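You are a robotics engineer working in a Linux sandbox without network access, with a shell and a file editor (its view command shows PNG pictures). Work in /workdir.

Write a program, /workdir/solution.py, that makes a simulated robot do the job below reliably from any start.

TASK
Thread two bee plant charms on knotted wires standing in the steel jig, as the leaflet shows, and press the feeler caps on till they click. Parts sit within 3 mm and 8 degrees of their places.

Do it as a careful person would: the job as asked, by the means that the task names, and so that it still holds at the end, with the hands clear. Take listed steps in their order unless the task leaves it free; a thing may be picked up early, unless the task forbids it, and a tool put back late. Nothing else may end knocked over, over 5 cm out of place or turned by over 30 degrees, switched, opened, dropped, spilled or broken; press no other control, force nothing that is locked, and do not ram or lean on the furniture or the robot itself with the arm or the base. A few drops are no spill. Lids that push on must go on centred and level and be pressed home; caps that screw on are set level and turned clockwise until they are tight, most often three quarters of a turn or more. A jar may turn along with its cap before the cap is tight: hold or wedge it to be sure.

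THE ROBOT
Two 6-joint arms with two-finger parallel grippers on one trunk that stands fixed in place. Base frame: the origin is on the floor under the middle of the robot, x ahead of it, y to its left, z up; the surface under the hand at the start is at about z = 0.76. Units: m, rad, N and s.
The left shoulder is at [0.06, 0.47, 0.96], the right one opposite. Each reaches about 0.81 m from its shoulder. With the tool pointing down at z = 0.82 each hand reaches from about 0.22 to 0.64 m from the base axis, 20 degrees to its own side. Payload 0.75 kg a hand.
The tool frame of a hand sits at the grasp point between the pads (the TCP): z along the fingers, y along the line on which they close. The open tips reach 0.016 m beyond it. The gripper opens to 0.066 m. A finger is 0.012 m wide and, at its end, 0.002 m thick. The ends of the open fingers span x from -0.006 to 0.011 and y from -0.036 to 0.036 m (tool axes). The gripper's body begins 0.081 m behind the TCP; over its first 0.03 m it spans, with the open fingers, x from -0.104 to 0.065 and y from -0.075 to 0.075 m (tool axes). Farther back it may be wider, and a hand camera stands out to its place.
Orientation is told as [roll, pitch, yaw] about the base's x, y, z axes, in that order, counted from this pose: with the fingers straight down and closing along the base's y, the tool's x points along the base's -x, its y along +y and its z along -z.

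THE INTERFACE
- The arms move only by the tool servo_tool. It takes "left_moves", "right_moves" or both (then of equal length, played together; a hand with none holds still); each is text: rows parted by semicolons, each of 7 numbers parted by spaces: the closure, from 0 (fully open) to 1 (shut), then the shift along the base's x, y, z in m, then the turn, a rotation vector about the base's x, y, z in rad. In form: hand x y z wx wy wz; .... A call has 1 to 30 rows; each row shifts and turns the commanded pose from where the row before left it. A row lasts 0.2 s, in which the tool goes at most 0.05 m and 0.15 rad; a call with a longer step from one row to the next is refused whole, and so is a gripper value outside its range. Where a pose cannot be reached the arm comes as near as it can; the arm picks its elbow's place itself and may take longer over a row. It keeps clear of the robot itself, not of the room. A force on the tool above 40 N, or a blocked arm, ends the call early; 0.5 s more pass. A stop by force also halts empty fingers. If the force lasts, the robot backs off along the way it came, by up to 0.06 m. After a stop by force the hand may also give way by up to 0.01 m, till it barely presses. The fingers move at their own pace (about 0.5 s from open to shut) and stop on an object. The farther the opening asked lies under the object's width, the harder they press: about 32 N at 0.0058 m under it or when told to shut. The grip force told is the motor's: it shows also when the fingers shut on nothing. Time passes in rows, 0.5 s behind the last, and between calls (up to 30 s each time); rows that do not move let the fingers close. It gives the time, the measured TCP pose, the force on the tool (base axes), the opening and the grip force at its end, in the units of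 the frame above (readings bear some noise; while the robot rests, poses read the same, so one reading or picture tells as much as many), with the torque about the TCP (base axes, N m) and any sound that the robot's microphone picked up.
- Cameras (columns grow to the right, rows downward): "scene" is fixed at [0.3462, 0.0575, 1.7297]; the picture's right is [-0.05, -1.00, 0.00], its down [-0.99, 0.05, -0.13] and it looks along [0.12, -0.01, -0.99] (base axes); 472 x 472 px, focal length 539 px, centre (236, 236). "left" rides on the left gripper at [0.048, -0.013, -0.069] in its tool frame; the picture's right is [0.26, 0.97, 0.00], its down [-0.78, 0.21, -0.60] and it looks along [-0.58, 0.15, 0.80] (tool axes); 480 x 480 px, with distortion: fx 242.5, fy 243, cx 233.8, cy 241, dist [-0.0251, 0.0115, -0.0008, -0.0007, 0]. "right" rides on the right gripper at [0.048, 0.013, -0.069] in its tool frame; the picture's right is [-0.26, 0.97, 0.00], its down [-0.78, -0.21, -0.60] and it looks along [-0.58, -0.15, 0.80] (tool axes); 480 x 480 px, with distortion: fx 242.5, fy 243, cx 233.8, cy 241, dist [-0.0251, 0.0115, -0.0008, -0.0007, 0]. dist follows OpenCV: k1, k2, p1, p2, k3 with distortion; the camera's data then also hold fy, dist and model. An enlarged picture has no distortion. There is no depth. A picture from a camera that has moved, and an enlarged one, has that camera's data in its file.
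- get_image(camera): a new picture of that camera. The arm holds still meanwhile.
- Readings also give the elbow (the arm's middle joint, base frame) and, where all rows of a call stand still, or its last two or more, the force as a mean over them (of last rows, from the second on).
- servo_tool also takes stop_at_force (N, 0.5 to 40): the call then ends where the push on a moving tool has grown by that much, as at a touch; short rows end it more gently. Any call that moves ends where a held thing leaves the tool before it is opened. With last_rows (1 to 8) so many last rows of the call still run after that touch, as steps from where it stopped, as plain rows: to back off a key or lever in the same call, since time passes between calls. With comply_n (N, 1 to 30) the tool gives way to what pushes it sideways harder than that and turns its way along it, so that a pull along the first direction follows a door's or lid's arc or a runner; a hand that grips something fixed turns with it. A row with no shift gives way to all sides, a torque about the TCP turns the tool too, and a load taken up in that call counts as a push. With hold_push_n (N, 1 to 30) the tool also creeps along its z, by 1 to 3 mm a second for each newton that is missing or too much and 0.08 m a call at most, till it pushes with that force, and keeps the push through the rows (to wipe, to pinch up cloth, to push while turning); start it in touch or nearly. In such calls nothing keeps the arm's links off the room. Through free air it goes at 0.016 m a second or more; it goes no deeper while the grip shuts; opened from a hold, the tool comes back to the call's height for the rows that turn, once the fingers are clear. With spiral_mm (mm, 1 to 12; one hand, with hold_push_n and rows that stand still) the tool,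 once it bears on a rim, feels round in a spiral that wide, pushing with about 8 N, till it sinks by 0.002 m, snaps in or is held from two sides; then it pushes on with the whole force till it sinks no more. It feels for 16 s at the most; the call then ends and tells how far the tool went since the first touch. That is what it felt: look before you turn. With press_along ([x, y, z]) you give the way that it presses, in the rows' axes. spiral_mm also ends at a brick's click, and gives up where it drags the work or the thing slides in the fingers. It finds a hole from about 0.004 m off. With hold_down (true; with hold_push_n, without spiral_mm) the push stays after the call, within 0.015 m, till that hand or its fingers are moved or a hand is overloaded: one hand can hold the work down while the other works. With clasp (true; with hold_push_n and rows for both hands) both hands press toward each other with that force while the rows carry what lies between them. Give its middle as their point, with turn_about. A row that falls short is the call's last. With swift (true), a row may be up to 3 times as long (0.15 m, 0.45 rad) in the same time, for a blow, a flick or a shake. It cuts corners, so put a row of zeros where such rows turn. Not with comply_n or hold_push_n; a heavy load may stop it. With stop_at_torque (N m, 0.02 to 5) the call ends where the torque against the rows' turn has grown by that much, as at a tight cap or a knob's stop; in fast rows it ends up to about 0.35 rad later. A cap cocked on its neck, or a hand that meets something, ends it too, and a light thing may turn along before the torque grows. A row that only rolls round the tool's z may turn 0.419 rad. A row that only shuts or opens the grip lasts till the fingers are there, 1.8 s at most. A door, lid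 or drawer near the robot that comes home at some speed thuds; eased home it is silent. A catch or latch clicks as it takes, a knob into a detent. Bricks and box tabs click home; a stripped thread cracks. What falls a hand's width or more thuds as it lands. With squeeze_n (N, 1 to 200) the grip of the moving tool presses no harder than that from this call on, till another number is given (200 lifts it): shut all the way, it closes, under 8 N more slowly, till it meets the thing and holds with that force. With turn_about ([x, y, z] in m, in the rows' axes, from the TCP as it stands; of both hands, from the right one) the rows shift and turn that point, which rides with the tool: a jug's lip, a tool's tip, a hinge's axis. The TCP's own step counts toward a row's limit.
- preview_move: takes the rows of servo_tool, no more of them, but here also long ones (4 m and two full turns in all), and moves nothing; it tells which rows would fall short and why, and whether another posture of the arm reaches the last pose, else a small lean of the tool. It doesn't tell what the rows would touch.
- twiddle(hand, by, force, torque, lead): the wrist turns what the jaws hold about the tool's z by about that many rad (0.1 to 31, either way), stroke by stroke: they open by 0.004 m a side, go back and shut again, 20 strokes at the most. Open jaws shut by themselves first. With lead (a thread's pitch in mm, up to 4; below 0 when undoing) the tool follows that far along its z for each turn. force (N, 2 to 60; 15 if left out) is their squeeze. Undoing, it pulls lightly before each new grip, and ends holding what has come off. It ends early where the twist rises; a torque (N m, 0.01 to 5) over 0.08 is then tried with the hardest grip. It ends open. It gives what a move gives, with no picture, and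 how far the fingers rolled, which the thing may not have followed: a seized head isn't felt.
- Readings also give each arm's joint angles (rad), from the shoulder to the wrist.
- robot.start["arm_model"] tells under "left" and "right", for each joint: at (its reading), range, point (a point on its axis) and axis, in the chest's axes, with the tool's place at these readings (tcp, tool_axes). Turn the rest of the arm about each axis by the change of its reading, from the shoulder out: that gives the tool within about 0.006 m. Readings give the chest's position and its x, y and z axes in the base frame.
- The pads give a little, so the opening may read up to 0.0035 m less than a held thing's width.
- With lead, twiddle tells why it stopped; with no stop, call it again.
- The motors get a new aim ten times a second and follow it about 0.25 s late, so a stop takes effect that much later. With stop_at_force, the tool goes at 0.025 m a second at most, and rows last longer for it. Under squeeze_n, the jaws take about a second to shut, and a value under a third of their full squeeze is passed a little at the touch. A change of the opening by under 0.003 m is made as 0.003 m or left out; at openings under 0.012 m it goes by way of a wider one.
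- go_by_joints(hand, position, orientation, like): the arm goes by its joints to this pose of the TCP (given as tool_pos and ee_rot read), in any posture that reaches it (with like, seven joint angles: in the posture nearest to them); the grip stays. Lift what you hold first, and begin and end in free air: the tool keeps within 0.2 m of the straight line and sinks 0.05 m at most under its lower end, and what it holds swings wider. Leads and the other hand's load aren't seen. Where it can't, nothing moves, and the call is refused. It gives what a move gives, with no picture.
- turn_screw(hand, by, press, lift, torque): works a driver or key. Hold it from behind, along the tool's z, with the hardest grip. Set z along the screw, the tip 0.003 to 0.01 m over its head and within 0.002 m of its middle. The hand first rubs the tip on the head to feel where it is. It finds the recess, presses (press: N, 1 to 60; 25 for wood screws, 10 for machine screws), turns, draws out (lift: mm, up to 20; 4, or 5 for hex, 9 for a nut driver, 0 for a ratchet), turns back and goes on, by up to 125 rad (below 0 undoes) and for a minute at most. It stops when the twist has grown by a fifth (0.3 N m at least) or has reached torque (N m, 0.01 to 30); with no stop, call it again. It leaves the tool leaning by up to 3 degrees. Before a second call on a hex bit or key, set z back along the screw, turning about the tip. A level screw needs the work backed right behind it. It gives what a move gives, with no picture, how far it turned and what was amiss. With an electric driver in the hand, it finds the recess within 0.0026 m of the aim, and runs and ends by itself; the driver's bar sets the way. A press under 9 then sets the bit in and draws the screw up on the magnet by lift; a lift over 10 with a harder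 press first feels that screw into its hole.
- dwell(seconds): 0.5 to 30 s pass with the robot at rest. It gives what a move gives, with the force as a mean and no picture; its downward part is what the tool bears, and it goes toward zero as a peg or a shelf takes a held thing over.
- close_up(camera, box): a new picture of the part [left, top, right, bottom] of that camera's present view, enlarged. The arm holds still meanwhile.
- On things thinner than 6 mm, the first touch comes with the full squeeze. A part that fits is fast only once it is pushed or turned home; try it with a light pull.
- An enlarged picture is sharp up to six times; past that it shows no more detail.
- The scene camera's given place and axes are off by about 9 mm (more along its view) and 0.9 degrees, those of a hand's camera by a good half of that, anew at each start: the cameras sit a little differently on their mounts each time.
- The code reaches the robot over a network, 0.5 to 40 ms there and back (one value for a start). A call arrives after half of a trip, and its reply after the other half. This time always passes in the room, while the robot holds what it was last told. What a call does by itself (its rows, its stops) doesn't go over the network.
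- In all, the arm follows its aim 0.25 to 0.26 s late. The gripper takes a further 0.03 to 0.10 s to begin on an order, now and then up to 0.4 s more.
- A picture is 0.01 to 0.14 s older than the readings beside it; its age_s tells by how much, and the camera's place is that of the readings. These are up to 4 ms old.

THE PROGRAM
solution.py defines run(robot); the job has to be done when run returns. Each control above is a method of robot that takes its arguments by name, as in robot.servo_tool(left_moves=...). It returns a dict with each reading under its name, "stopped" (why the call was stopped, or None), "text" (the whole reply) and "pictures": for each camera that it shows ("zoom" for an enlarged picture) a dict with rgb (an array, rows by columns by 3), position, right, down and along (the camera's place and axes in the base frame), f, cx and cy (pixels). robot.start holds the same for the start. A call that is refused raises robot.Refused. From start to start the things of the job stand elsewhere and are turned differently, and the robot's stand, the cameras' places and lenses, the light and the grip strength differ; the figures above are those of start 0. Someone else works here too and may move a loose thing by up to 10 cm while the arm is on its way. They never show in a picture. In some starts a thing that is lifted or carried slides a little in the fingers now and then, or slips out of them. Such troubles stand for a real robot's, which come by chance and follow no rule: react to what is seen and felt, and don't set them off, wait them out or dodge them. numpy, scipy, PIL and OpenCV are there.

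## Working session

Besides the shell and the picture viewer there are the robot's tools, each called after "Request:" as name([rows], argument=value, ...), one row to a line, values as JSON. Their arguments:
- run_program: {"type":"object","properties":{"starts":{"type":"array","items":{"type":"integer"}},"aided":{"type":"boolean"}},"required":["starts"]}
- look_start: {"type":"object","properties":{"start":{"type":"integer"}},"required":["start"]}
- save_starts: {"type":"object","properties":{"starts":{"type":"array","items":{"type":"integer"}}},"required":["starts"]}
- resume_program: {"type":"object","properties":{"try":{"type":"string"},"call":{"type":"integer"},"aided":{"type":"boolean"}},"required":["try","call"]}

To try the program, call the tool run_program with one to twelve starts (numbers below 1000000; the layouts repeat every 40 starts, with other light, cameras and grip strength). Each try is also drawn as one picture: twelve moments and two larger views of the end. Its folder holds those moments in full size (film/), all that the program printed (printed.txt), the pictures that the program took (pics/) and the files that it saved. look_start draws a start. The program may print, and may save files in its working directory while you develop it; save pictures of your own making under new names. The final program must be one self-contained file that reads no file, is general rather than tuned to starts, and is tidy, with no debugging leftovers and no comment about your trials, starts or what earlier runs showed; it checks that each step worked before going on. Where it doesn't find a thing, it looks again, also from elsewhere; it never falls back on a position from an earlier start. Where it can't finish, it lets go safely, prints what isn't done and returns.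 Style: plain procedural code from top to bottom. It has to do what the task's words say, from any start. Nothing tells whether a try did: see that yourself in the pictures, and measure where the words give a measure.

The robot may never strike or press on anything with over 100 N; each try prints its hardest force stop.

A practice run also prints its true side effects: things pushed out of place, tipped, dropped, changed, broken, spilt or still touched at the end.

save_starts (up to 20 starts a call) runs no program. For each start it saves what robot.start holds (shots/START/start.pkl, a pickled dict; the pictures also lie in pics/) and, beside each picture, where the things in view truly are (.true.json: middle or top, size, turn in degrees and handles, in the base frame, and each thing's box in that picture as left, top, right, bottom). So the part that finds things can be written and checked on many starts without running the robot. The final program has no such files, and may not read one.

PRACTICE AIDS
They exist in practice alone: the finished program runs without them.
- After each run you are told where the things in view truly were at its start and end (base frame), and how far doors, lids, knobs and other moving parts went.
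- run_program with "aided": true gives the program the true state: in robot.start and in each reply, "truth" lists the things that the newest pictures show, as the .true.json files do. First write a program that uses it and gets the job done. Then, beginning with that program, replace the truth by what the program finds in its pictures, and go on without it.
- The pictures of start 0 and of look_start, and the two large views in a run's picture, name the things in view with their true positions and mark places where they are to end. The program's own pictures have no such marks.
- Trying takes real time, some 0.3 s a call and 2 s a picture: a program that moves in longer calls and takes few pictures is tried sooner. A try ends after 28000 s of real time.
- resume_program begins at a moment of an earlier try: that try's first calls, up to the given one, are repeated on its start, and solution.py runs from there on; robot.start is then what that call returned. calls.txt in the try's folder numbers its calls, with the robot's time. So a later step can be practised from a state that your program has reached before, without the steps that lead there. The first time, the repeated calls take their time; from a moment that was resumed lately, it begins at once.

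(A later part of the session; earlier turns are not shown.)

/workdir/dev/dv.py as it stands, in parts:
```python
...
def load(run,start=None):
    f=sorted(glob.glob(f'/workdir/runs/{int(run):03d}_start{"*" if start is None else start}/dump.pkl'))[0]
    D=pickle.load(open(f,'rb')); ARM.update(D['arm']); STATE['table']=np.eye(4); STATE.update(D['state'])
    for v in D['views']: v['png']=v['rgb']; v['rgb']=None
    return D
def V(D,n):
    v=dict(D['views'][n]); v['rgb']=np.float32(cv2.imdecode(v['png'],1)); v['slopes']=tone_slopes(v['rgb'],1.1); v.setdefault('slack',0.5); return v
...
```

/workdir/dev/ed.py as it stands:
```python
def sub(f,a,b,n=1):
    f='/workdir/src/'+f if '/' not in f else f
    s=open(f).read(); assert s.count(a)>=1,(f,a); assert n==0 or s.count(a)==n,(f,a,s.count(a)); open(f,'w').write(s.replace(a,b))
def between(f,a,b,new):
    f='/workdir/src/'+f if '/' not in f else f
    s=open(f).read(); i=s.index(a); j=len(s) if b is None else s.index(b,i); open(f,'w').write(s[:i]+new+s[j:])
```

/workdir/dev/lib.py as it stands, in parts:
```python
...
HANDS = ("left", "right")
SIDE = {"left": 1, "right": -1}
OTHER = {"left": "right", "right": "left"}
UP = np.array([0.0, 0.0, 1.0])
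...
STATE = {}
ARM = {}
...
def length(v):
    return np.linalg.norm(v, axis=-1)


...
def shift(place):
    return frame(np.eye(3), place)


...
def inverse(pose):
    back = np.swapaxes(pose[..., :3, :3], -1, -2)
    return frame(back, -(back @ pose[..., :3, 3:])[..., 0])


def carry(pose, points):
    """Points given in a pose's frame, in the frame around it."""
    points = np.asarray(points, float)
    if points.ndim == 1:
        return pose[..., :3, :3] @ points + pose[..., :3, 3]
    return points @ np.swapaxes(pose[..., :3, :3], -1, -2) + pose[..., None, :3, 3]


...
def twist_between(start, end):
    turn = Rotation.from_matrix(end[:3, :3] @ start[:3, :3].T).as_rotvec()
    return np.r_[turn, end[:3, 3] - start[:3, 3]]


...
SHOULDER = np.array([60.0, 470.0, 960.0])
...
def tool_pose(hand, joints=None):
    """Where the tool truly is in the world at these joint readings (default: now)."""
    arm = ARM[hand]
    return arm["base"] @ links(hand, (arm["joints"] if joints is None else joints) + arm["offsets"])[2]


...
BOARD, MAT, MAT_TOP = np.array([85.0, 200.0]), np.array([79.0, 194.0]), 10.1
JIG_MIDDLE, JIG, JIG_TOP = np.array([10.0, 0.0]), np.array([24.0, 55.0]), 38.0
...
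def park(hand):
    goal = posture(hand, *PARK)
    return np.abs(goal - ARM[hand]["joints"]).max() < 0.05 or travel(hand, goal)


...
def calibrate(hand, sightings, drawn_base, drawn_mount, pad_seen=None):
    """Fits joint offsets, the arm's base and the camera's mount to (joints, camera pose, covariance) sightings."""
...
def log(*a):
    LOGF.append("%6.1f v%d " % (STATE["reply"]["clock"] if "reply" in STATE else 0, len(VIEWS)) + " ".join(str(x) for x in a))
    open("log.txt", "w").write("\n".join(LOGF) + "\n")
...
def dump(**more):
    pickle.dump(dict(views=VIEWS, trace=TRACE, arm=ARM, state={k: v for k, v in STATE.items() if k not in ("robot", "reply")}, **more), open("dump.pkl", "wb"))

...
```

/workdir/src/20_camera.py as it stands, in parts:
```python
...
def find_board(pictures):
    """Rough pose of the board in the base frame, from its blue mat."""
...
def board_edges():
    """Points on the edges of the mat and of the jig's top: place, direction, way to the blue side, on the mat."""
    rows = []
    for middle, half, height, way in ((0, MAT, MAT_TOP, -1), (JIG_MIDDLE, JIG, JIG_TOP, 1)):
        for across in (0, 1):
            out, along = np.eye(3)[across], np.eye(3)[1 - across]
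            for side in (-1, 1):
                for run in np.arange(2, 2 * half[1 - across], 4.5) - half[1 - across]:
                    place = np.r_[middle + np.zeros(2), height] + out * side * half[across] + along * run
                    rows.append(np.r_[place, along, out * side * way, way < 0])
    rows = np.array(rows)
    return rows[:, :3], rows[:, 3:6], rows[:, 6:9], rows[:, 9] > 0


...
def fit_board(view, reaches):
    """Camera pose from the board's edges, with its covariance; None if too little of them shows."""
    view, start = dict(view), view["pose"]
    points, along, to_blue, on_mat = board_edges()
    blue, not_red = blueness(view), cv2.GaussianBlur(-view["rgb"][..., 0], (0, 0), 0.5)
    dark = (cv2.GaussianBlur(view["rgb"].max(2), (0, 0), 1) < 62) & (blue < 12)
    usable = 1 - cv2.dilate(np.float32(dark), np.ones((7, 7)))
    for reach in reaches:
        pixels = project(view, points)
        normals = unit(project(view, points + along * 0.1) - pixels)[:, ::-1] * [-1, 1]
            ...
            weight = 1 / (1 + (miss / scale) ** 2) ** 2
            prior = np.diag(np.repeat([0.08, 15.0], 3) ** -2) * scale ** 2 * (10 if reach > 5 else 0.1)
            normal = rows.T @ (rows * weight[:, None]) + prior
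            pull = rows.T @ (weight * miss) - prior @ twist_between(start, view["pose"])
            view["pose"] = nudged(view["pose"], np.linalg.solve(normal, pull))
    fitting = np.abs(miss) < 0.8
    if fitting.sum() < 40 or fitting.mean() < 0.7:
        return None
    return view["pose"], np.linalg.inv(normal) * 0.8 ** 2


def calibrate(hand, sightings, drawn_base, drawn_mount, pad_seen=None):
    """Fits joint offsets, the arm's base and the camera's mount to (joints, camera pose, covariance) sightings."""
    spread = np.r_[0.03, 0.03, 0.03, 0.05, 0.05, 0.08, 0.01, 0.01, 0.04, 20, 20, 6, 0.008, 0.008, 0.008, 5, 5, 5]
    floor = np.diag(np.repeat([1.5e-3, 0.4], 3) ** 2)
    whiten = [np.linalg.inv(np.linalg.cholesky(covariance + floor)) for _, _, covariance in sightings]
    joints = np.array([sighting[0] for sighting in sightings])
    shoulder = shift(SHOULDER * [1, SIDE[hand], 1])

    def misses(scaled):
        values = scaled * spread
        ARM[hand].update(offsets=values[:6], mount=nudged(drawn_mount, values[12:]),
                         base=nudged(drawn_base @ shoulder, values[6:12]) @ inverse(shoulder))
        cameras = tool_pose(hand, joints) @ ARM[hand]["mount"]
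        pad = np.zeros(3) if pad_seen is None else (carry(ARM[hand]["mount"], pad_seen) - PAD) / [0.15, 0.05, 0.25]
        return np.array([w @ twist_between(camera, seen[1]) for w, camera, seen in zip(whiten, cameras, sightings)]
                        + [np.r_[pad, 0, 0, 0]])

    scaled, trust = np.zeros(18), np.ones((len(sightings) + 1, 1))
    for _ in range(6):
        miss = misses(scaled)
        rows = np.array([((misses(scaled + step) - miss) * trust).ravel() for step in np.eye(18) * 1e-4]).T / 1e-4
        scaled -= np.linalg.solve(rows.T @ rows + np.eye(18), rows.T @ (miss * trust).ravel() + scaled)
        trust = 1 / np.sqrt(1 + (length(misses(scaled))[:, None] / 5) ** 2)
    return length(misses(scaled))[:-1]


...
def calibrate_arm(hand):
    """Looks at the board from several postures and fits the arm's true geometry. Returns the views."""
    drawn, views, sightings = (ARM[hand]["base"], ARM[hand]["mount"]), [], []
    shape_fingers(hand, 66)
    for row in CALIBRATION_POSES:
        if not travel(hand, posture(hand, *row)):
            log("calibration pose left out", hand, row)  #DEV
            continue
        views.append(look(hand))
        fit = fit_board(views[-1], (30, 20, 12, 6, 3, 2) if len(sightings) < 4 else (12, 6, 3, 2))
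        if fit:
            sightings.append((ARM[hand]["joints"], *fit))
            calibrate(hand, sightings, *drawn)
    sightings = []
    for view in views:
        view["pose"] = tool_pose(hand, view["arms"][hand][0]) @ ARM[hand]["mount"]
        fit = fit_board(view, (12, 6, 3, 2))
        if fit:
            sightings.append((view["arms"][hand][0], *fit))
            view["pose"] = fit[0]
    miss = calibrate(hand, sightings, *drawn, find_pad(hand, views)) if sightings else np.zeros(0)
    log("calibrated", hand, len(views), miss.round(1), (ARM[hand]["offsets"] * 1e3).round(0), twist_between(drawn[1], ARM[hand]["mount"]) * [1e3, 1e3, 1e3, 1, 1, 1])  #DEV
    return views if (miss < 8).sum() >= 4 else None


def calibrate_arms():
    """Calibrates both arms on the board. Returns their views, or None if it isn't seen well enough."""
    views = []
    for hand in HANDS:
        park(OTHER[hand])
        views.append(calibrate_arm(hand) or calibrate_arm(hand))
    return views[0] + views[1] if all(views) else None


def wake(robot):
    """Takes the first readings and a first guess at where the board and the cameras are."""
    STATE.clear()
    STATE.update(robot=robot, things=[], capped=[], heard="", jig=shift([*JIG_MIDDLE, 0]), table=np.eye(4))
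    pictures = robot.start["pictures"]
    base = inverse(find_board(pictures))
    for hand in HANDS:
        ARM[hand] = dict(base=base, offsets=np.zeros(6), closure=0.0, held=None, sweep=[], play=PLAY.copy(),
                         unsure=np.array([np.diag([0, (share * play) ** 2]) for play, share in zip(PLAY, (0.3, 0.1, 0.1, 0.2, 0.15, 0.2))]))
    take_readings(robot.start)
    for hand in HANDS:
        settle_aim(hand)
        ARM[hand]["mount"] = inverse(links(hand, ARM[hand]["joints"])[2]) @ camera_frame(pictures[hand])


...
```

```bash
cd /workdir; cat src/55_thread.py src/40_grips.py
```

```text
# ---------------------------------------------------------------- threading and pressing

def mouth_of(kind):
    """The point of a part that goes first: the wire's lower end, or the mouth of a bead's hole."""
    return (-WIRE if kind == "wire" else PROFILES[kind][0][0]) * UP


def entrance(hole):
    """Where the next part goes in: the top of the wire, or else the hole of the jig."""
    return stack(hole)[0]["pose"][:3, 3] if stack(hole) else carry(STATE["jig"], [0, HOLES[hole], JIG_TOP])


def over(thing, hole, turn, height):
    """The tool pose that holds a part upright with its mouth at a height over the entrance."""
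    pose = frame(seat(thing["kind"], hole, turn)[:3, :3], entrance(hole) + height * UP - mouth_of(thing["kind"]))
    return pose @ inverse(thing["grip"])


def watch(hand, thing, hole, turn):
    """Brings the free hand's camera to where it sees the entrance from across the holding hand's line of sight."""
    def dislike(sides):
        level = unit(sides[:, :2])
        wires_in_line = np.exp(-(level @ STATE["jig"][:2, 0] / 0.3) ** 2)
        return 3 * (level @ own) ** 2 + 2 * sides[:, 2] ** 2 + (1 if into_jig else 8) * wires_in_line

    at, lowest = entrance(hole), SEATS[thing["kind"]] + DROPS[thing["kind"]] + mouth_of(thing["kind"])[2] - entrance(hole)[2]
    postures = [joints_for(hand, over(thing, hole, turn, height)) for height in np.linspace(lowest, 20, 4)[:3]]
    ARM[hand]["sweep"] = [joints for joints in postures if not np.isnan(joints[0])]
    own, into_jig = unit((camera_pose(hand)[:3, 3] - at)[:2]), thing["kind"] == "wire"
    marks = at + np.outer([1, 4, 10, 20, 30, 45] if into_jig else [-12, -6, -3, 0, 3, 10, 17, 22], UP)
    placed = place_camera(OTHER[hand], marks, 50, (120, 330), (10, 55) if into_jig else (-10, 50), dislike, [thing])
    ARM[hand]["sweep"] = []
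    return placed


def locate_entrance(hole, views, reach):
    """Finds the jig, or the wire at a hole, in views that are taken as exact. False if one of them doesn't show it."""
    views, standing = [dict(view, slack=0.1) for view in views], stack(hole)
    if not standing:
        fit = fit_jig(views, reach)
        if shown_by_all(fit, 20):
            STATE["jig"] = fit["pose"]
        return shown_by_all(fit, 20)
    seen = False
    if standing[-1]["kind"] in ("wings", "head"):
        fit = refit(standing[-1], views, reach, 0.05)
        if shown_by_all(fit, 12):
            STATE["jig"] = shift((fit["pose"][2, 3] - standing[-1]["pose"][2, 3]) * UP) @ STATE["jig"]
            lean_through(hole, fit["pose"][:3, 3])
            seen, reach = True, 1.2
    fit = fit_wire(standing[0], views, reach)
    if shown_by_all(fit, 8):
        lean_through(hole, fit["pose"][:3, 3])
    return seen or shown_by_all(fit, 8)


def measure(hand, thing, hole, reach):
    """Looks with both hands whether the held part has slid, and where the entrance is. False if that isn't seen."""
    if not ARM[hand]["held"]:
        return False
    kind, span = thing["kind"], watching_span(thing) + 25 * (thing["kind"] == "wire")
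    at = (entrance(hole) + middle_of(thing)) / 2 - 6 * UP
    views = [look(hand, at, span, 0.02), aligned(look(OTHER[hand], at, span), hand)]
    kept = refine(kind, thing["pose"], views, (1e-3,) * 3 + (0.02,) * 3, [thing], (0.8, 0.5, 0.35, 0.35))
    fit = refit(thing, views, 2.5, 0.15)
    log("  kept", kept["scores"], round(kept["evidence"]), kept["offsets"][1])  #DEV
    if believed(fit, 20) and fit["evidence"] > 1.15 * kept["evidence"] + 3:
        log("  SLID")  #DEV
        regard_as(hand, fit["pose"])
    else:
        fit = kept
    if fit["scores"][1] > SURE:
        views[1] = dict(views[1], centre=views[1]["centre"] + fit["offsets"][1] * scale_at(views[1], at))
    return locate_entrance(hole, views, reach) and fit["score"] > 0.5


def enter(hand, thing, hole, turn):
    """Brings the held part's mouth down through the entrance, anew each time that it comes to bear on something."""
    mouth = mouth_of(thing["kind"])
    for attempt in range(4):
        if not measure(hand, thing, hole, 6):
            break
        straight(hand, over(thing, hole, turn, 14))
        glide(hand, carry(thing["grip"], mouth), entrance(hole) + 6 * UP, 3, 1.5, -UP)
        if measure(hand, thing, hole, 3):
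            aside = spin(2, RNG.uniform(0, 7))[:3, 0] * 0.5 * (attempt > 1)
            glide(hand, carry(thing["grip"], mouth), entrance(hole) + aside - 5 * UP, 2.5, 1.2, -UP)
            seen = measure(hand, thing, hole, 4)
            place = carry(thing["pose"], mouth) - entrance(hole)
            log("  in", seen, place, STATE["reply"][hand + "_force"])  #DEV
            if clicked() or (seen and place[2] < -2.8 and length(place[:2]) < 1.8):
                return True
        height = (carry(thing["pose"], mouth) - entrance(hole))[2]
        move_off(hand, (18 - height) * UP, max(6 - height, 3))
    return False


def clicked():
    return "snap" in STATE["heard"] or "click" in STATE["heard"]


def press(hand, tip, lowest):
    """Presses a tool point straight down, ever harder, until there is a click or it has come down to a height."""
    arm, start = ARM[hand], carry(tool_pose(hand), tip)
    for _ in range(16):
        place, per_joint = tip_slopes(hand, tip)
        log("   press", place, STATE["reply"][hand + "_force"], STATE["heard"])  #DEV
        if clicked() or place[2] < lowest or STATE["reply"][hand + "_force"][2] > 28:
            break
        back = arm["base"][:3, :3].T @ (start - place) * [0.6, 0.6, 0]
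        aim = arm["aim"] + per_joint @ (-2.2 * UP) / STIFFNESS + np.linalg.solve(jacobian(hand, arm["aim"]), np.r_[0, 0, 0, back])
        if not send_aims(hand, np.linspace(arm["aim"], aim, 3)[1:]):
            break
    relax(hand)


def set_home(hand, thing, hole, turn, drop):
    """Takes a held part that is on its wire down to a height over its seat, or presses it on if it is a cap, and lets go."""
    rest, mouth = seat(thing["kind"], hole, turn), mouth_of(thing["kind"])
    if thing["kind"] != "cap":
        glide(hand, carry(thing["grip"], mouth), carry(rest, mouth) + drop * UP, 5, 1.2)
    elif hole not in STATE["capped"]:
        press(hand, thing["grip"][:3, 3], SEATS["cap"] - 7)
        STATE["capped"] += [hole] * clicked()
    log("  home", show(thing["pose"]), STATE["reply"][hand + "_force"])  #DEV
    let_go(hand, shift((rest[2, 3] - thing["pose"][2, 3]) * UP) @ thing["pose"])


def thread(hand, thing, hole, turn):
    """Threads the held part at a hole, or stands a wire in it. False if the part stays in the hand or isn't there afterwards."""
    STATE["heard"] = ""
    log("thread", thing["kind"], hand, hole, round(np.degrees(turn)), "tool z", over(thing, hole, turn, 20)[:3, 2], "x", over(thing, hole, turn, 20)[:3, 0])  #DEV
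    if not (park(OTHER[hand]) and travel(hand, joints_for(hand, over(thing, hole, turn, 20))) and ARM[hand]["held"]):
        return False
    if any(watch(hand, thing, hole, turn) and enter(hand, thing, hole, turn) for _ in range(2) if ARM[hand]["held"]):
        set_home(hand, thing, hole, turn, DROPS[thing["kind"]])
    STATE["jig"] = shift(-STATE["jig"][2, 3] * UP) @ STATE["jig"]
    lean_through(hole, entrance(hole))
    if not ARM[hand]["held"] and seen_in_place(thing, hole):
        return True
    find_jig()
    if ARM[hand]["held"]:
        return False
    placed = seen_in_place(thing, hole)
    if not placed:
        forget(thing)
    return placed


def wrong_turn(thing):
    """How far a threaded part is turned about the wire from the nearest turn that the leaflet shows."""
    period = 2 * np.pi if thing["kind"] == "head" else np.pi
    return 0 if thing["kind"] in ROUND else (yaw_of(inverse(STATE["jig"]) @ thing["pose"]) + period / 2) % period - period / 2


def fault_of(thing, turn=5.0, height=2.3):
    """What is wrong with a threaded part, given how many degrees and mm it may be off; None if nothing is."""
    high = thing["pose"][2, 3] - SEATS[thing["kind"]]
    if thing["kind"] == "cap" and thing["hole"] not in STATE["capped"]:
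        return "has not clicked"
    if abs(np.degrees(wrong_turn(thing))) > turn:
        return "is turned by %.0f degrees" % np.degrees(wrong_turn(thing))
    return "sits %.1f mm too high" % high if high > height else None


def reseat(thing):
    """Takes hold of a threaded part again, sets it right and looks at it."""
    picks = {hand: pick_cost(hand, thing, all_but(thing)) for hand in HANDS}
    cost, hand, number = best_pick(picks, dict.fromkeys(HANDS, np.where(GRIPS[thing["kind"]]["free"], 0, np.inf)))
    STATE["heard"] = ""
    log("reseat", thing["kind"], fault_of(thing), cost)  #DEV
    if np.isfinite(cost) and grasp(hand, thing, picks, number):
        views, rolls = [own_view(hand, thing)], np.arange(-3, 4) * 0.2  # a part may roll between the closing fingers
        fits = [refit(thing, views, 1, 0.05, thing["pose"] @ spin(2, roll)) for roll in rolls]
        fit = fits[np.argmax([fit["evidence"] for fit in fits] - 10 * np.abs(rolls))]
        if believed(fit, 20):
            regard_as(hand, fit["pose"])
        log("  regripped", show(thing["pose"]))  #DEV
        turn = yaw_of(inverse(STATE["jig"]) @ thing["pose"]) - wrong_turn(thing)
        straight(hand, nudged(thing["pose"], np.r_[-np.clip(wrong_turn(thing), -0.7, 0.7) * UP, 0, 0, 0]) @ inverse(thing["grip"]), 3)
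        set_home(hand, thing, thing["hole"], turn, 0.3)
    STATE["things"] = all_but(thing) + [thing]
    thing["doubt"] = 2
    if not inspect(thing) and thing is stack(thing["hole"])[-1]:
        forget(thing)


# ---------------------------------------------------------------- choosing grips

DROPS = dict(wire=0, tail=12, body=12, collar=12, wings=2.5, head=4, cap=0)  # how far above its seat each part is let go
# How each part rests on a flat surface: its tilt and its turn about its own axis in degrees, and the height of its origin.
RESTS = dict(wire=((90, 0, 3.2),), tail=((0, 0, 5), (90, 0, 6)), body=((0, 0, 11), (90, 0, 7)), collar=((0, 0, 3.9),),
             head=((0, 0, 6), *((90, turn, 6.8) for turn in range(0, 360, 12))), cap=((0, 0, 5.3), (105, 0, 6.3), (-105, 0, 6.3)),
             wings=((0, 0, 5.8), (116, 0, 5.9), (-116, 0, 5.9), *((tilt, turn, 4.7) for tilt in (90, -90) for turn in (8, -8))))
# Places of a part between the pads, from their middle, each with its cost.
PADS = (((0, 0, -0.8), 0), ((0, 0, 0.5), 0.3), ((2, 0, 0.3), 0.5), ((-2, 0, 0.3), 0.5), ((0, 0, 1.5), 1.2))
TURNS = np.radians(np.arange(0, 360, 12))
RELAY = 3.0  # the cost of laying a part down and taking it anew


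def pinches(kind):
    """The ways to pinch a part: the fingers' line as a frame's y, the two points of touch, a cost, whether the hole stays free."""
    if kind == "wings":
        ways = [(spin(2, np.pi / 2 + slant), [[-4.5, 0, 0], [4.5, 0, 0]] @ spin(2, -slant)[:3, :3], 2 * abs(slant), True) for slant in (0, 0.3, -0.3)]
        ways += [(spin(0, slant), [[0, 27.55, 4.55], [0, -27.55, 4.55]], 6 + 8 * abs(slant), True) for slant in (0, 0.07, -0.07)]
        for y, top, bottom, cost in ((0, 4.05, -4.05, 0.3), (18.3, 11.8, -5.8, 0.8), (-18.3, 11.8, -5.8, 0.8)):
            ways += [(spin(1, slant) @ spin(0, np.pi / 2), [[0, y, top], [0, y, bottom]], cost + 3 * abs(slant), y != 0 and abs(slant) < 0.3)
                     for slant in (0, 0.2, -0.2, 0.4, -0.4)]
        return ways + [(line @ spin(2, np.pi), ends[::-1], *rest) for line, ends, *rest in ways]
    profile = np.array(PROFILES.get(kind, [(z, 2.7) for z in KNOT]))
    rim, ways = np.array([(0, side * radius, z) for z, radius in profile for side in (1, -1)]), []
    for slant in dict(wire=[0], body=[0, 18, -18, 90, -90], cap=[0, 30, -30, 55, -55], head=[0, 30, -30, 60, -60, 90, -90]).get(kind, [0, 90, -90]):
        line = spin(0, np.radians(slant))
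        ends = [rim[reach > reach.max() - 0.15].mean(0) for reach in (rim @ line[:3, 1], -rim @ line[:3, 1])]
        ways += [(turn @ line, carry(turn, ends), 0.6 * (slant != 0), slant == 0) for turn in spin(2, TURNS[:1 if abs(slant) == 90 else None])]
    return ways


def frills(kind, pose):
    """A part's feelers or wings as obstacles."""
    balls = load_balls(kind, pose)
    thin = (balls[:, 3] < 2) & (kind in ("wings", "cap"))
    return boxes(balls[thin, :3], 0, balls[thin, 3] - 1)


def make_grips(kind):
    """All the ways to hold a part: its pose in the tool frame, its width, a cost, and whether the hole stays free."""
    rows, pitches = [], spin(1, np.radians(np.arange(0, 360, 7.5)))
    for line, ends, cost, free in pinches(kind):
        grips = pitches @ inverse(frame(line[:3, :3], np.mean(ends, 0)))
        touch = np.abs(carry(grips, ends[0]))
        grips = shift(PAD - touch[:, 2:] * UP) @ grips
        fingers = np.array(finger_balls(2 * touch[0, 1] + 2))
        room = gaps(carry(inverse(grips), fingers[:, :3]), fingers[:, 3], frills(kind, np.eye(4))).min(1)
        rows += [(grip, round(2 * touch[0, 1]), cost, free) for grip in grips[(room > 0) & (touch[:, 0] < 3.2)]]
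    return {name: np.array(column) for name, column in zip(("grip", "width", "cost", "free"), zip(*rows))}


GRIPS = {kind: make_grips(kind) for kind in ORDER}


def present_grip(thing):
    return dict(grip=thing["grip"][None], width=np.array([thing["width"]]), cost=np.zeros(1), free=np.array([thing["free"]]))


def surroundings(things):
    return np.vstack([bench()] + [thing_boxes(thing) for thing in things])


def strain(joints):
    """A cost for postures near the ends of the joints' ranges; infinite where there is no posture."""
    room = np.minimum(joints - JOINT_LOW, JOINT_HIGH - joints)
    return np.nan_to_num((4 * np.maximum(0.25 - room, 0) + 15 * np.maximum(0.1 - room, 0)).sum(-1), nan=np.inf)


def reach_cost(hand, tools, openings, things, lifts=(0, 12, 35), need=(0.4, 3.0)):
    """The cost of coming straight down to each tool pose. Less room than need[0] is barred, more than need[1] is free."""
    joints = np.array([joints_for(hand, shift(lift * UP) @ tools) for lift in lifts])
    cost = np.where(np.ptp(joints, axis=0).max(-1) < 0.6, strain(joints).max(0), np.inf)
    room = np.where(np.isfinite(cost), need[1], -1)
    for opening in np.unique(openings):
        for postures in joints:
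            tried = (room >= need[0]) & (openings == opening)
            if tried.any():
                room[tried] = np.minimum(room[tried], clearance(hand, postures[tried], opening, things, far=need[1]))
    return cost + np.where(room < need[0], np.inf, 2 * (1 - room / need[1]) ** 2)


def lifts_of(thing):
    """Heights on the way up from a grip on a thing, up to where the hand is clear of it."""
    return (0, 20, 45) if thing["kind"] == "wire" else (0, 5, 12, 22, 35) + (55,) * ("hole" in thing)


def pick_cost(hand, thing, others):
    """For each grip, the cost of taking a part from among others, the exact grip, and how wide the fingers open for it."""
    kind, grips = thing["kind"], GRIPS[thing["kind"]]
    bead = load_balls(kind, thing["pose"])[SHAPES[kind]["balls"][:, 3] > 2]
    things = np.vstack([surroundings(others), frills(kind, thing["pose"]), boxes(bead[:, :3], 0, bead[:, 3] - 0.8)])
    costs, exact, openings = np.full(len(grips["cost"]), np.inf), grips["grip"].copy(), grips["width"].copy()
    tools = thing["pose"] @ inverse(grips["grip"])
    likely = np.flatnonzero((tools[:, 2, 2] < 0.1) & (np.abs(tools[:, 2, 1]) < 0.5) & ~np.isnan(joints_for(hand, tools)[:, 0]))
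    for spare, extra in ((9, 0), (6, 0.3), (3.5, 1.0), (2, 2.0)):
        for pad, more in PADS:
            tried = likely[costs[likely] > extra + more]
            moved = shift(pad) @ grips["grip"][tried]
            cost = extra + more + reach_cost(hand, thing["pose"] @ inverse(moved), grips["width"][tried] + spare, things,
                                             lifts_of(thing))
            if kind == "cap":  # fingers that reach below a cap would come to bear on the head bead
                cost += np.maximum(moved[:, :3, 2] @ pad, 0)
            better = cost < costs[tried]
            tried = tried[better]
            costs[tried], exact[tried], openings[tried] = cost[better], moved[better], grips["width"][tried] + spare
    costs += grips["cost"] + 3 * np.maximum(np.abs(tools[:, 2, 1]) - 0.1, 0)
    for failed in thing.get("failed", []):
        costs += 2 * np.exp(-((tools[:, :3, :3] - failed[:3, :3]) ** 2).sum((1, 2)) / 0.3)
    return costs, exact, openings


def thread_cost(hand, thing, hole, grips, slack=-1.0):
    """For each grip, the cost of threading a part at a hole of the jig, and its turn for it. It may be let go higher by the slack."""
    kind = thing["kind"]
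    things = surroundings([other for other in all_but(thing) if (other["kind"], other.get("hole")) != ("wire", hole)])
    turns = TURNS if kind in ROUND else np.array([0] if kind == "head" else [0, np.pi])
    attitudes = np.round(grips["grip"][:, :3, 2] if kind in ROUND else grips["grip"][:, :3, :3].reshape(-1, 9), 3)
    _, firsts, which = np.unique(np.c_[attitudes + 0.0, grips["width"]], axis=0, return_index=True, return_inverse=True)
    tools = seat(kind, hole, turns)[:, None] @ inverse(grips["grip"][firsts])
    low, high = DROPS[kind] + slack, 45 if kind == "wire" else SEATS["wire"] + 20 - PROFILES[kind][0][0] - SEATS[kind]
    openings = np.tile(grips["width"][firsts] + 4, len(turns))
    costs = reach_cost(hand, tools.reshape(-1, 4, 4), openings, things, np.linspace(low, high, 4), (0.5, 6)).reshape(len(turns), -1)
    sight = unit(carry(tools, PAD) - carry(tools, ARM[hand]["mount"][:3, 3]))
    costs += (np.maximum(-np.degrees(np.arcsin(sight[..., 2])) - 25, 0) / 40) ** 2 + 4 * np.maximum(tools[..., 2, 2] + 0.3, 0)
    best = tools[costs.argmin(0), np.arange(len(firsts))][which.ravel()] @ grips["grip"]
    return np.where(grips["free"], costs.min(0)[which.ravel()], np.inf), yaw_of(inverse(STATE["jig"]) @ best)


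def free_spots(thing):
    """Places with room to lay a part down: beside each arm, and between the arms."""
    middle = (inverse(STATE["table"]) @ ARM["left"]["base"])[1, 3]
    places = np.stack(np.meshgrid(np.arange(-128, 60, 6.0), np.arange(-310, 311, 6.0), [0.0]), -1).reshape(-1, 3)
    grid = carry(STATE["table"], places)
    grid[:, 2] = (np.abs(grid[:, :2]) < BOARD).all(1) * MAT_TOP
    edge = np.abs((np.abs(grid[:, :2]) - BOARD).max(1))
    room = gaps(grid + 5 * UP, np.full(1, 20.0), np.delete(surroundings(all_but(thing)), [0, 1], 0)) + 20
    need = dict(wings=31, cap=22).get(thing["kind"], 18)
    penalty = np.where(np.minimum(room, edge) < need, np.inf, 4 * (50 - room) + 4 * np.maximum(35 - edge, 0))
    anchors = [(-70, 255), (-70, -255), (-122, middle + 130), (-122, middle - 130), (-122, middle), (-47, middle)]
    return grid[np.unique([(penalty + length(places[:, :2] - anchor)).argmin() for anchor in anchors])]


def resting_poses(kind):
    """The poses in which a part can be laid down at the origin."""
    middle = shift(-np.mean(KNOT) * UP * (kind == "wire"))
    return np.array([shift(height * UP) @ spin(2, yaw) @ spin(1, np.radians(tilt)) @ spin(2, np.radians(turn)) @ middle
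                     for tilt, turn, height in RESTS[kind] for yaw in TURNS[:1 if kind in ROUND and tilt == 0 else None]])


def lay_costs(hand, thing, spots, poses, grips, tilt=0.1, drop=1.0):
    """Pairs of a resting pose and a grip with the pads about upright, and the cost of each pair a drop over each spot."""
    backs = inverse(grips["grip"])
    pairs = np.nonzero((np.abs(poses[:, 2, :3] @ backs[:, :3, 1].T) < tilt) & (poses[:, 2, :3] @ backs[:, :3, 2].T < -0.4))
    tools, widths = poses[pairs[0]] @ backs[pairs[1]], grips["width"][pairs[1]]
    _, firsts, which = np.unique(np.c_[tools[:, :3].reshape(-1, 12).round(2) + 0.0, widths], axis=0, return_index=True, return_inverse=True)
    things = surroundings(all_but(thing))
    costs = [reach_cost(hand, shift(spot + drop * UP) @ tools[firsts], widths[firsts] + 8, things)[which.ravel()] for spot in spots]
    lying = 1.0 * (poses[pairs[0], 2, 2] < 0.5) * (thing["kind"] != "wings")
    return *pairs, np.reshape(costs, (len(spots), -1)) + lying


def plan_relays(thing, hole):
    """The least cost of getting a part threaded from each resting pose at each free spot, and from each grip of each hand."""
    kind, grips = thing["kind"], GRIPS[thing["kind"]]
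    from_grip = {hand: thread_cost(hand, thing, hole, grips)[0] for hand in HANDS}
    spots, poses = free_spots(thing), resting_poses(kind)
    tables, from_rest = {hand: lay_costs(hand, thing, spots, poses, grips) for hand in HANDS}, np.full((len(spots), len(poses)), np.inf)
    for _ in range(3):
        for hand, (pose, grip, costs) in tables.items():
            for spot in range(len(spots)):
                np.minimum.at(from_rest[spot], pose, costs[spot] + grips["cost"][grip] + from_grip[hand][grip])
        for hand, (pose, grip, costs) in tables.items():
            np.minimum.at(from_grip[hand], grip, (costs + from_rest[:, pose]).min(0) + RELAY)
    return dict(from_grip=from_grip, spots=spots, poses=poses, from_rest=from_rest)


def best_pick(picks, onward):
    """The cheapest of all hands' grips, given the cost of going on from each: cost, hand, grip's number."""
    return min(((picks[hand][0] + onward[hand]).min(), hand, (picks[hand][0] + onward[hand]).argmin()) for hand in HANDS)
```

```bash
cd /workdir; cp -r src dev/src_028post; cat dev/dv.py dev/ed.py dev/t2.py dev/L.sh dev/p6.py; sed -n 1,60p dev/world.py; ls runs | tail -40; nproc
```

```text
from lib import *
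import glob
def load(run,start=None):
    f=sorted(glob.glob(f'/workdir/runs/{int(run):03d}_start{"*" if start is None else start}/dump.pkl'))[0]
    D=pickle.load(open(f,'rb')); ARM.update(D['arm']); STATE['table']=np.eye(4); STATE.update(D['state'])
    for v in D['views']: v['png']=v['rgb']; v['rgb']=None
    return D
def V(D,n):
    v=dict(D['views'][n]); v['rgb']=np.float32(cv2.imdecode(v['png'],1)); v['slopes']=tone_slopes(v['rgb'],1.1); v.setdefault('slack',0.5); return v
def img(v,gamma=1): return np.ascontiguousarray(np.uint8(255*(v['rgb'][...,::-1]/255)**gamma))
def dots(im,uv,col=(0,0,255),r=1):
    for u in np.reshape(uv,(-1,2)):
        if np.isfinite(u).all() and abs(u).max()<5000: cv2.circle(im,tuple(np.int32(u*16)),r*16 if r>=1 else int(r*16),col,-1,cv2.LINE_AA,4)
def sheet(ims,n=4,labels=None,flip=True,size=480,f='/workdir/dev/m.png'):
    W=np.zeros((size*((len(ims)+n-1)//n),size*min(n,len(ims)),3),'uint8')
    for k,i in enumerate(ims):
        i=cv2.resize(i,(size,size),interpolation=cv2.INTER_AREA); i=np.ascontiguousarray(i[::-1,::-1]) if flip else i
        if labels is not None: cv2.putText(i,str(labels[k]),(3,14),0,0.45,(0,0,0),3); cv2.putText(i,str(labels[k]),(3,14),0,0.45,(0,255,255),1)
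        W[size*(k//n):size*(k//n+1),size*(k%n):size*(k%n+1)]=i
    cv2.imwrite(f,W)
def rect(v,origin,ex,ez,half,size=640,gamma=0.8,step=2):
    g=(np.arange(size)+0.5)/size*2*half-half
    P=origin+g[None,:,None]*ex-g[:,None,None]*ez
    im=sample(v['rgb'],project(v,P)); im=np.ascontiguousarray(np.uint8(255*(im[...,::-1].clip(0,255)/255)**gamma))
    for a in range(-int(half)//step*step,int(half)+1,step):
        for b in range(-int(half)//step*step,int(half)+1,step):
            cv2.circle(im,(int((a+half)/2/half*size),int((b+half)/2/half*size)),2 if a==0 or b==0 else 1,(0,0,255) if a%10 or b%10 else (0,255,0),-1)
    return im
if __name__=='__main__':
    import sys
    D=load(sys.argv[1],sys.argv[2]); ns=eval(sys.argv[3]); g=float(sys.argv[4]) if len(sys.argv)>4 else 1; sz=int(sys.argv[5]) if len(sys.argv)>5 else 480
    ns=[n for n in ns if n<len(D['views'])]; STATE['things']=[]
    def marked(n):
        v=V(D,n); im=img(v,g)
        for h in HANDS: ARM[h].update(v['cal'][h])
        last={}
        for kind,T,o,sc in v.get('marks',[]): last.setdefault(kind,(T,o))
        for kind,(T,o) in last.items():
            px=outline(v,SHAPES[kind],T,screens(v),0.7)[1]; dots(im,px+o*scale_at(v,T[:3,3]),(0,0,255) if kind!='wire' else (0,255,0),1)
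        return im
    sheet([marked(n) for n in ns],1920//sz,labels=list(ns),size=sz)
def sub(f,a,b,n=1):
    f='/workdir/src/'+f if '/' not in f else f
    s=open(f).read(); assert s.count(a)>=1,(f,a); assert n==0 or s.count(a)==n,(f,a,s.count(a)); open(f,'w').write(s.replace(a,b))
def between(f,a,b,new):
    f='/workdir/src/'+f if '/' not in f else f
    s=open(f).read(); i=s.index(a); j=len(s) if b is None else s.index(b,i); open(f,'w').write(s[:i]+new+s[j:])
from dv import *
import sys
D=load(sys.argv[1],sys.argv[2]); ns=eval(sys.argv[3]); cal=D['views'][int(sys.argv[4])]['cal']
for h in HANDS: ARM[h].update(cal[h]); print(h,ARM[h]['base'][:3,3], np.degrees(yaw_of(ARM[h]['base'])))
print('first', D['views'][0]['cal']['left']['base'][:3,3],np.degrees(yaw_of(D['views'][0]['cal']['left']['base'])))
ims=[]
for n in ns:
    v=V(D,n); h=v['camera']; im=img(v,0.9)
    P=board_edges()[0]
    dots(im,project(v,P),(0,255,255),1)
    v['pose']=tool_pose(h,v['arms'][h][0])@ARM[h]['mount']
    dots(im,project(v,P),(0,0,255),1); ims.append(im)
sheet(ims,4,labels=list(ns))
#!/bin/bash
# L.sh run start [v0 v1] : brief log ; F=1 for full
f=/workdir/runs/$(printf %03d $1)_start$2/log.txt
pat="glide\|KEYS\|^[a-z]"
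[ -z "$F" ] && pat="$pat\|refit\|aligned\|kept\|withdraw\|  wire \|  jig \|options\|   press\|candidate\|direct\|at grip\|eyes\|  home\|  shut"
grep -v "$pat" $f | awk -v a=${3:-0} -v b=${4:-9999} '{v=substr($2,2)+0; if (v>=a && v<=b) print}' | sed 's/  */ /g; s/\[ /[/g; s/ \]/]/g' | cut -c1-${W:-150}
from world import *
import sys,time
for s in eval(sys.argv[1]):
    th=real_layout(s)
    for thing in th[6:]:
        c=cost_when_due(thing)
        if c<=AWKWARD: continue
        P=thing['pose']; t0=time.time()
        now=least_pick_cost(thing,all_but(thing))
        out='%2d %-5s %s tilt %3.0f yb %3.0f due %.1f now %.1f gap %.0f'%(s,thing['kind'],P[:3,3].round(),np.degrees(np.arccos(P[2,2])),-ARM['left']['base'][1,3],c,now,rim_gap(thing['kind'],P))
        if now>AWKWARD and on_table(thing):
            ways=np.vstack([np.zeros(3),turned([(0,SLIDE)],8)])
            costs=np.array([slide_cost(thing,w)+1.2*(length(w)>0) for w in ways]); w=ways[costs.argmin()]
            g=block_grip(w,P[1,3])
            out+=' %s way %s grip %.1f %s %s z %s x %s (%.0fs)'%(costs.round(1),w.round(),g[0],g[1],carry(g[2],PAD).round(),g[2][:3,2].round(1),g[2][:3,0].round(1),time.time()-t0)
        print(out,flush=True)
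import json,glob
from lib import *
import lib
lib.log=lambda *a:None
AB={'striped body bead':'body','eyelet with wings':'wings','eyed head bead':'head','feeler cap':'cap'}
def layout(s,seed=0):
    R=np.random.default_rng(seed*100+s); T={}
    for f in glob.glob(f'/workdir/shots/{s}/pics/*.true.json'):
        for t in json.load(open(f))['things']: T[(t['name'],tuple(t['centre']))]=t
    yb=[t['centre'][1] for t in T.values() if t['name']=='pin board'][0]*1e3
    STATE.clear(); STATE.update(things=[],jig=shift([10,0,0]),heard='',table=np.eye(4),capped=[])
    for h in HANDS:
        ARM[h]=dict(base=shift([-495,-yb,-760]),offsets=np.zeros(6),closure=0.,held=None,sweep=[],play=PLAY.copy(),opening=66.)
        r=np.array([0.26*SIDE[h],0.97,0]); d=np.array([-0.78,0.21*SIDE[h],-0.6]); a=np.array([-0.58,0.15*SIDE[h],0.8])
        u,_,v=np.linalg.svd(np.array([r,d,a]).T); ARM[h]['mount']=frame(u@v,[48,-13*SIDE[h],-69])
        ARM[h]['joints']=posture(h,*PARK)
    th=[dict(kind='wire',pose=shift([54,y,133.3]),doubt=0) for y in (95,-95)]+[dict(kind=k,pose=shift([-50,y*sg,z]),doubt=0) for k,y,z in (('tail',105,20.3),('collar',155,19.7)) for sg in (1,-1)]
    for t in T.values():
        if t['name'] not in AB: continue
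        k=AB[t['name']]; c=np.array(t['centre'])*1e3-[495,yb,760]; yaw=np.radians(t['yaw']); tilt=t['tilt']; sg=R.choice([-1,1])
        floor=10.1*(c[2]>11.5)
        if k=='body': P=shift([*c[:2],c[2]+.3])@spin(2,R.uniform(0,6.28))@spin(1,np.radians(tilt))
        elif k=='head': P=shift([*c[:2],c[2]+.3])@spin(2,R.uniform(0,6.28))@spin(1,np.radians(tilt))@spin(2,R.uniform(0,6.28))
        elif k=='cap':
            P=spin(2,yaw-np.pi/2)@spin(1,sg*np.radians(tilt))@spin(2,sg*(0.85 if tilt<90 else 0)); P=shift(c)@P@shift([0,0,-6.3]); P[2,3]=floor+(6.8 if tilt>90 else 6.1)
        else:
            if tilt<45: P=spin(2,yaw-np.pi/2)@spin(0,sg*np.radians(tilt))
            else: P=spin(2,yaw-np.pi/2)@spin(1,sg*np.radians(tilt))@spin(2,R.choice([-1,1])*0.13)
            P=shift(c)@P@shift([0,0,-3]); P[2,3]=max(P[2,3],floor+4.6)
        th.append(dict(kind=k,pose=tidy_pose(k,P),doubt=0,tilt=tilt))
    STATE['things']=th
    return th
def real_layout(s,seed=0):
    th=layout(s,seed); real=[]
    fs=glob.glob(f'/workdir/runs/025_start{s}/dump.pkl')
    if fs: real=[(t['kind'],t['pose']) for t in pickle.load(open(fs[0],'rb'))['state']['things']]
    for k in ('cap','wings','head','body'): real+=[(k,f['pose']) for st,v,f in pickle.load(open(f'/workdir/dev/fits_{k}.pkl','rb')) if st==s]
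    for t in th[6:]:
        for k,P in real:
            if k==t['kind'] and length(P[:3,3]-t['pose'][:3,3])<15 and abs(abs(P[2,2])-abs(t['pose'][2,2]))<0.4:
                P=P.copy(); low=carry(P,np.vstack([p[0] for p in SHAPES[k]['pieces']]))
                P[2,3]-=np.clip((low[:,2]-10.1*(np.abs(low[:,:2])<BOARD-2).all(1)).min(),-1.5,1.5)
                t.update(pose=tidy_pose(k,P),real=True)
    return th
022_start6
023_start1
023_start2
024_start1
024_start10
024_start17
024_start3
024_start4
024_start9
025_start1
025_start10
025_start11
025_start12
025_start14
025_start15
025_start18
025_start19
025_start2
025_start5
025_start6
025_start9
026_start10
026_start3
027_start10
027_start11
027_start2
027_start3
027_start4
027_start5
028_start0
028_start1
028_start11
028_start12
028_start16
028_start18
028_start2
028_start6
028_start7
028_start8
028_start9
2
```

```bash
cd /workdir/dev; python - <<'E'
from ed import *
sub('20_camera.py','''    rows = []
    for middle, half, height, way in ((0, MAT, MAT_TOP, -1), (JIG_MIDDLE, JIG, JIG_TOP, 1)):
        for across in (0, 1):
            out, along = np.eye(3)[across], np.eye(3)[1 - across]
            for side in (-1, 1):
                for run in np.arange(2, 2 * half[1 - across], 4.5) - half[1 - across]:
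                    place = np.r_[middle + np.zeros(2), height] + out * side * half[across] + along * run
''','''    rows = []
    for pose, half, height, way in ((np.eye(4), MAT, MAT_TOP, -1), (STATE["jig"], JIG, JIG_TOP, 1)):
        for across in (0, 1):
            out, along = pose[:3, across], pose[:3, 1 - across]
            for side in (-1, 1):
                for run in np.arange(2, 2 * half[1 - across], 4.5) - half[1 - across]:
                    place = carry(pose, height * UP) + out * side * half[across] + along * run
''')
sub('20_camera.py','''"""Camera pose from the board's edges, with its covariance; None if too little of them shows."""''','''"""Camera pose from the board's edges, a matrix that whitens its error, and how many points fit; None if too few do."""''')
sub('20_camera.py','''    return view["pose"], np.linalg.inv(normal) * 0.8 ** 2
''','''    covariance = np.linalg.inv(normal) * 0.8 ** 2 + np.diag(np.repeat([1.5e-3, 0.4], 3) ** 2)
    return view["pose"], np.linalg.inv(np.linalg.cholesky(covariance)), fitting.sum()


def search_board(view):
    """Like fit_board(), for a camera that may be some centimetres from where it is thought to be."""
    fits = [fit_board(dict(view, pose=shift([x, y, 0]) @ view["pose"]), (30, 20, 12, 6, 3, 2)) for x in (0, -25, 25) for y in (0, -40, 40)]
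    fits = [fit for fit in fits if fit]
    return next((fit for fit in fits if fit[2] > max(other[2] for other in fits) - 8), None)
''')
sub('20_camera.py','''(joints, camera pose, covariance) sightings."""''','''sightings: joints and a fit of the board."""''')
sub('20_camera.py','''    floor = np.diag(np.repeat([1.5e-3, 0.4], 3) ** 2)
    whiten = [np.linalg.inv(np.linalg.cholesky(covariance + floor)) for _, _, covariance in sightings]
''','')
sub('20_camera.py','''        return np.array([w @ twist_between(camera, seen[1]) for w, camera, seen in zip(whiten, cameras, sightings)]
''','''        return np.array([whiten @ twist_between(camera, seen) for camera, (_, seen, whiten, _) in zip(cameras, sightings)]
''')
sub('20_camera.py','''        fit = fit_board(views[-1], (30, 20, 12, 6, 3, 2) if len(sightings) < 4 else (12, 6, 3, 2))
''','''        fit = search_board(views[-1]) if len(sightings) < 4 else fit_board(views[-1], (12, 6, 3, 2))
''')
between('20_camera.py','def calibrate_arms():','def wake(','''def calibrate_arms():
    """Calibrates both arms on the board. Returns their views, or None if it isn't seen well enough."""
    for _ in range(3):
        for hand in HANDS * 2:
            park(hand)
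        base, views = inverse(find_board(STATE["robot"].get_image(camera="scene")["pictures"])), []
        log("board", base[:3, 3], "was", ARM["left"]["base"][:3, 3])  #DEV
        for hand in HANDS:
            park(OTHER[hand])
            ARM[hand]["base"] = base
            views.append(calibrate_arm(hand))
            base = ARM[hand]["base"]
        apart = carry(ARM["left"]["base"] @ inverse(base), np.zeros(3))
        log("apart", apart, ARM["left"]["base"][:3, 3], base[:3, 3])  #DEV
        if all(views) and length(apart) < 25:
            return views[0] + views[1]
    return None


''')
E
cd ..; ./build.sh; cd dev; cat > c1.py <<'E'
from dv import *
import lib
for f in sorted(glob.glob('/workdir/runs/02[578]_start*/dump.pkl')):
    D=pickle.load(open(f,'rb')); 
    if len(D['views'])<17: continue
    c=D['views'][17]['cal']; a,b=c['left']['base'],c['right']['base']
    print(f[14:26], carry(a@inverse(b),np.zeros(3)), np.degrees(twist_between(a,b)[:3]), 'first',carry(D['views'][0]['cal']['left']['base']@inverse(a),np.zeros(3)))
E
python c1.py
```

```text
025_start1/d [ 6.63  8.41 -2.29] [ 0.39 -0.16 -0.84] first [-3.56 -1.03 -7.1 ]
025_start10/ [-0.39  4.42 -7.97] [-0.22 -0.41 -0.28] first [12.65 51.03  1.9 ]
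025_start11/ [-7.62 -2.4   0.33] [-0.04  0.43  0.25] first [10.35 -3.04 -0.06]
025_start12/ [10.72 -1.9  -3.29] [-0.27 -0.49  0.24] first [ -3.33 -12.61   2.19]
025_start14/ [ 2.58 -2.02 -2.98] [-0.23 -0.1   0.12] first [5.96 0.18 1.11]
025_start15/ [ 6.88  7.41 -7.3 ] [ 0.18 -0.29 -0.58] first [-31.55 -12.98   3.  ]
025_start18/ [ 7.59  9.44 -3.03] [ 0.08 -0.45 -0.87] first [-3.81 18.41  1.48]
025_start19/ [14.68  7.12  1.38] [-0.02  0.   -0.64] first [-27.24 -17.18  -2.05]
025_start2/d [-12.92  -6.66  -4.9 ] [-0.56 -0.62  0.68] first [3.6  7.54 3.1 ]
025_start5/d [ 9.7  15.63  4.13] [ 0.05  0.55 -1.38] first [-15.2   -4.95  -2.25]
025_start6/d [-2.34  8.69 -0.34] [ 0.17 -0.34 -0.8 ] first [-2.72 -4.73  2.02]
025_start9/d [-3.47  8.73 -1.39] [ 0.16 -0.49 -0.85] first [-16.78  -8.29   0.9 ]
027_start10/ [ 0.27  5.51 -7.04] [-0.31 -0.31 -0.2 ] first [12.05 50.37  0.77]
027_start11/ [-7.45 -2.29  3.59] [-0.25  0.55  0.22] first [10.48 -3.3  -0.16]
027_start2/d [-13.52  -7.23  -7.01] [-0.51 -0.77  0.68] first [3.93 7.33 4.52]
027_start3/d [-11.15  -1.24  -4.  ] [-0.09 -0.05  0.03] first [25.87 -1.4   5.46]
027_start4/d [ 8.08 -4.99 -2.94] [-0.35 -0.38  0.44] first [15.71 -3.33  0.68]
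027_start5/d [10.52 15.34  7.  ] [ 0.13  0.72 -1.39] first [-15.38  -4.55  -3.85]
028_start0/d [ 2.13 -7.78  1.38] [-0.38  0.31  0.62] first [-3.75  1.04 -1.42]
028_start1/d [ 7.23  8.81 -3.77] [ 0.22 -0.15 -0.79] first [-3.76 -1.05 -4.68]
028_start11/ [-7.95 -2.46 -1.66] [-0.13  0.33  0.17] first [10.82 -3.12  1.93]
028_start12/ [10.81 -2.69 -2.82] [-0.14 -0.45  0.24] first [ -3.85 -12.07   0.82]
028_start16/ [ 5.17 -1.67 -9.48] [-0.   -0.18  0.22] first [ 1.73 -8.22  3.35]
028_start18/ [ 6.86  9.34 -4.21] [ 0.13 -0.59 -0.85] first [-3.48 18.46  1.39]
028_start2/d [-13.1   -6.64  -6.62] [-0.58 -0.75  0.69] first [3.97 7.23 4.48]
028_start6/d [-1.83  8.5  -0.97] [ 0.13 -0.31 -0.75] first [-3.22 -4.66  2.98]
028_start7/d [  0.19 -12.33  -9.5 ] [-0.34 -1.    1.12] first [14.34  4.27  6.19]
028_start8/d [-12.41 -30.4    0.33] [-0.12 -0.29 -0.73] first [ 7.07 35.75 -0.79]
028_start9/d [-2.99  9.03 -1.42] [ 0.16 -0.44 -0.89] first [-16.82  -8.43   1.22]
```

```bash
cd /workdir/dev; cat > c1.py <<'E'
from dv import *
import lib
for f in sorted(glob.glob('/workdir/runs/02[78]_start*/dump.pkl')):
    D=pickle.load(open(f,'rb')); 
    if len(D['views'])<17: continue
    c=D['views'][17]['cal']; a,b=c['left']['base'],c['right']['base']
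    print(f[14:26], carry(a,SHOULDER)-carry(b,SHOULDER*[1,-1,1]))
E
python c1.py
cat > c2.py <<'E'
from dv import *
import lib,sys
lib.log=lambda *a:print(*a)
D=load(28,sys.argv[1]); STATE['jig']=shift([10,0,0])
for hand,ns in (('left',range(0,8)),('right',range(7,16))):
    vs=[V(D,n) for n in ns if D['views'][n]['camera']==hand]
    ARM[hand].update(D['views'][0]['cal'][hand]); drawn=(ARM[hand]['base'],ARM[hand]['mount']); S=[]
    t0=time.time()
    for v in vs:
        v['pose']=tool_pose(hand,v['arms'][hand][0])@ARM[hand]['mount']
        fit=search_board(v) if len(S)<4 else fit_board(v,(12,6,3,2))
        if fit:
            S.append((v['arms'][hand][0],*fit)); m=calibrate(hand,S,*drawn); print(hand,twist_between(v['pose'],fit[0])[3:],fit[2],m.round(1))
        else: print(hand,None)
    print(carry(ARM[hand]['base'],SHOULDER*[1,SIDE[hand],1]),time.time()-t0)
E
python c2.py 8
```

```text
027_start10/ [ 14.5  942.74   0.31]
027_start11/ [ -0.5  938.44   1.32]
027_start2/d [ -0.56 935.96  -1.11]
027_start3/d [ -6.96 938.68  -1.76]
027_start4/d [ -4.47 937.11   0.26]
027_start5/d [  4.12 945.18   0.58]
028_start0/d [  3.3  935.59   0.46]
028_start1/d [ -2.87 943.61  -4.16]
028_start11/ [ -0.47 938.32  -0.82]
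028_start12/ [  8.88 938.62  -1.7 ]
028_start16/ [  7.2  940.04  -4.34]
028_start18/ [  5.58 943.34  -1.49]
028_start2/d [ -0.47 936.39  -1.24]
028_start6/d [ -1.32 943.34   0.4 ]
028_start7/d [  0.2  934.95  -2.78]
028_start8/d [ -2.23 903.74   1.76]
028_start9/d [ -6.26 942.85  -0.19]
left [ -4.74 -36.7   -1.25] 184 [0.2]
left [ 6.83 -3.48  0.25] 268 [0.3 0.2]
left [-4.04 -1.57 -0.98] 250 [0.4 0.4 0.5]
left [-1.08  0.15 -1.37] 120 [0.6 0.5 0.4 1. ]
left [-0.02 -0.16 -0.24] 251 [0.7 0.5 0.8 1.1 1.3]
left [-1.14  0.19 -0.22] 209 [1.1 0.6 0.7 1.1 1.3 0.9]
left [-0.64  0.36 -1.14] 196 [1.2 0.6 0.6 1.  1.4 0.9 1.3]
[-432.5   521.48  199.67] 0.9349770545959473
right [ -1.83 -45.35   2.17] 197 [0.3]
right [ 3.04 -1.72  0.32] 176 [0.3 0.3]
right [-0.94  0.69 -0.83] 242 [0.7 0.6 0.4]
right [ 3.74 -2.32  0.07] 185 [0.9 0.8 0.7 0.6]
right [-4.76  3.73 -6.85] 87 [0.9 0.7 0.6 0.9 2.2]
right [ 3.04 -1.53 -1.31] 198 [0.9 0.7 0.8 0.9 2.3 2.5]
right [ 1.02 -1.53  0.53] 158 [1.  0.9 1.  1.  2.3 2.5 1.3]
right [-0.08 -0.16 -0.04] 170 [1.  1.  1.  1.1 2.3 2.5 1.3 0.7]
right None
[-434.39 -422.1   203.42] 1.006209373474121
```

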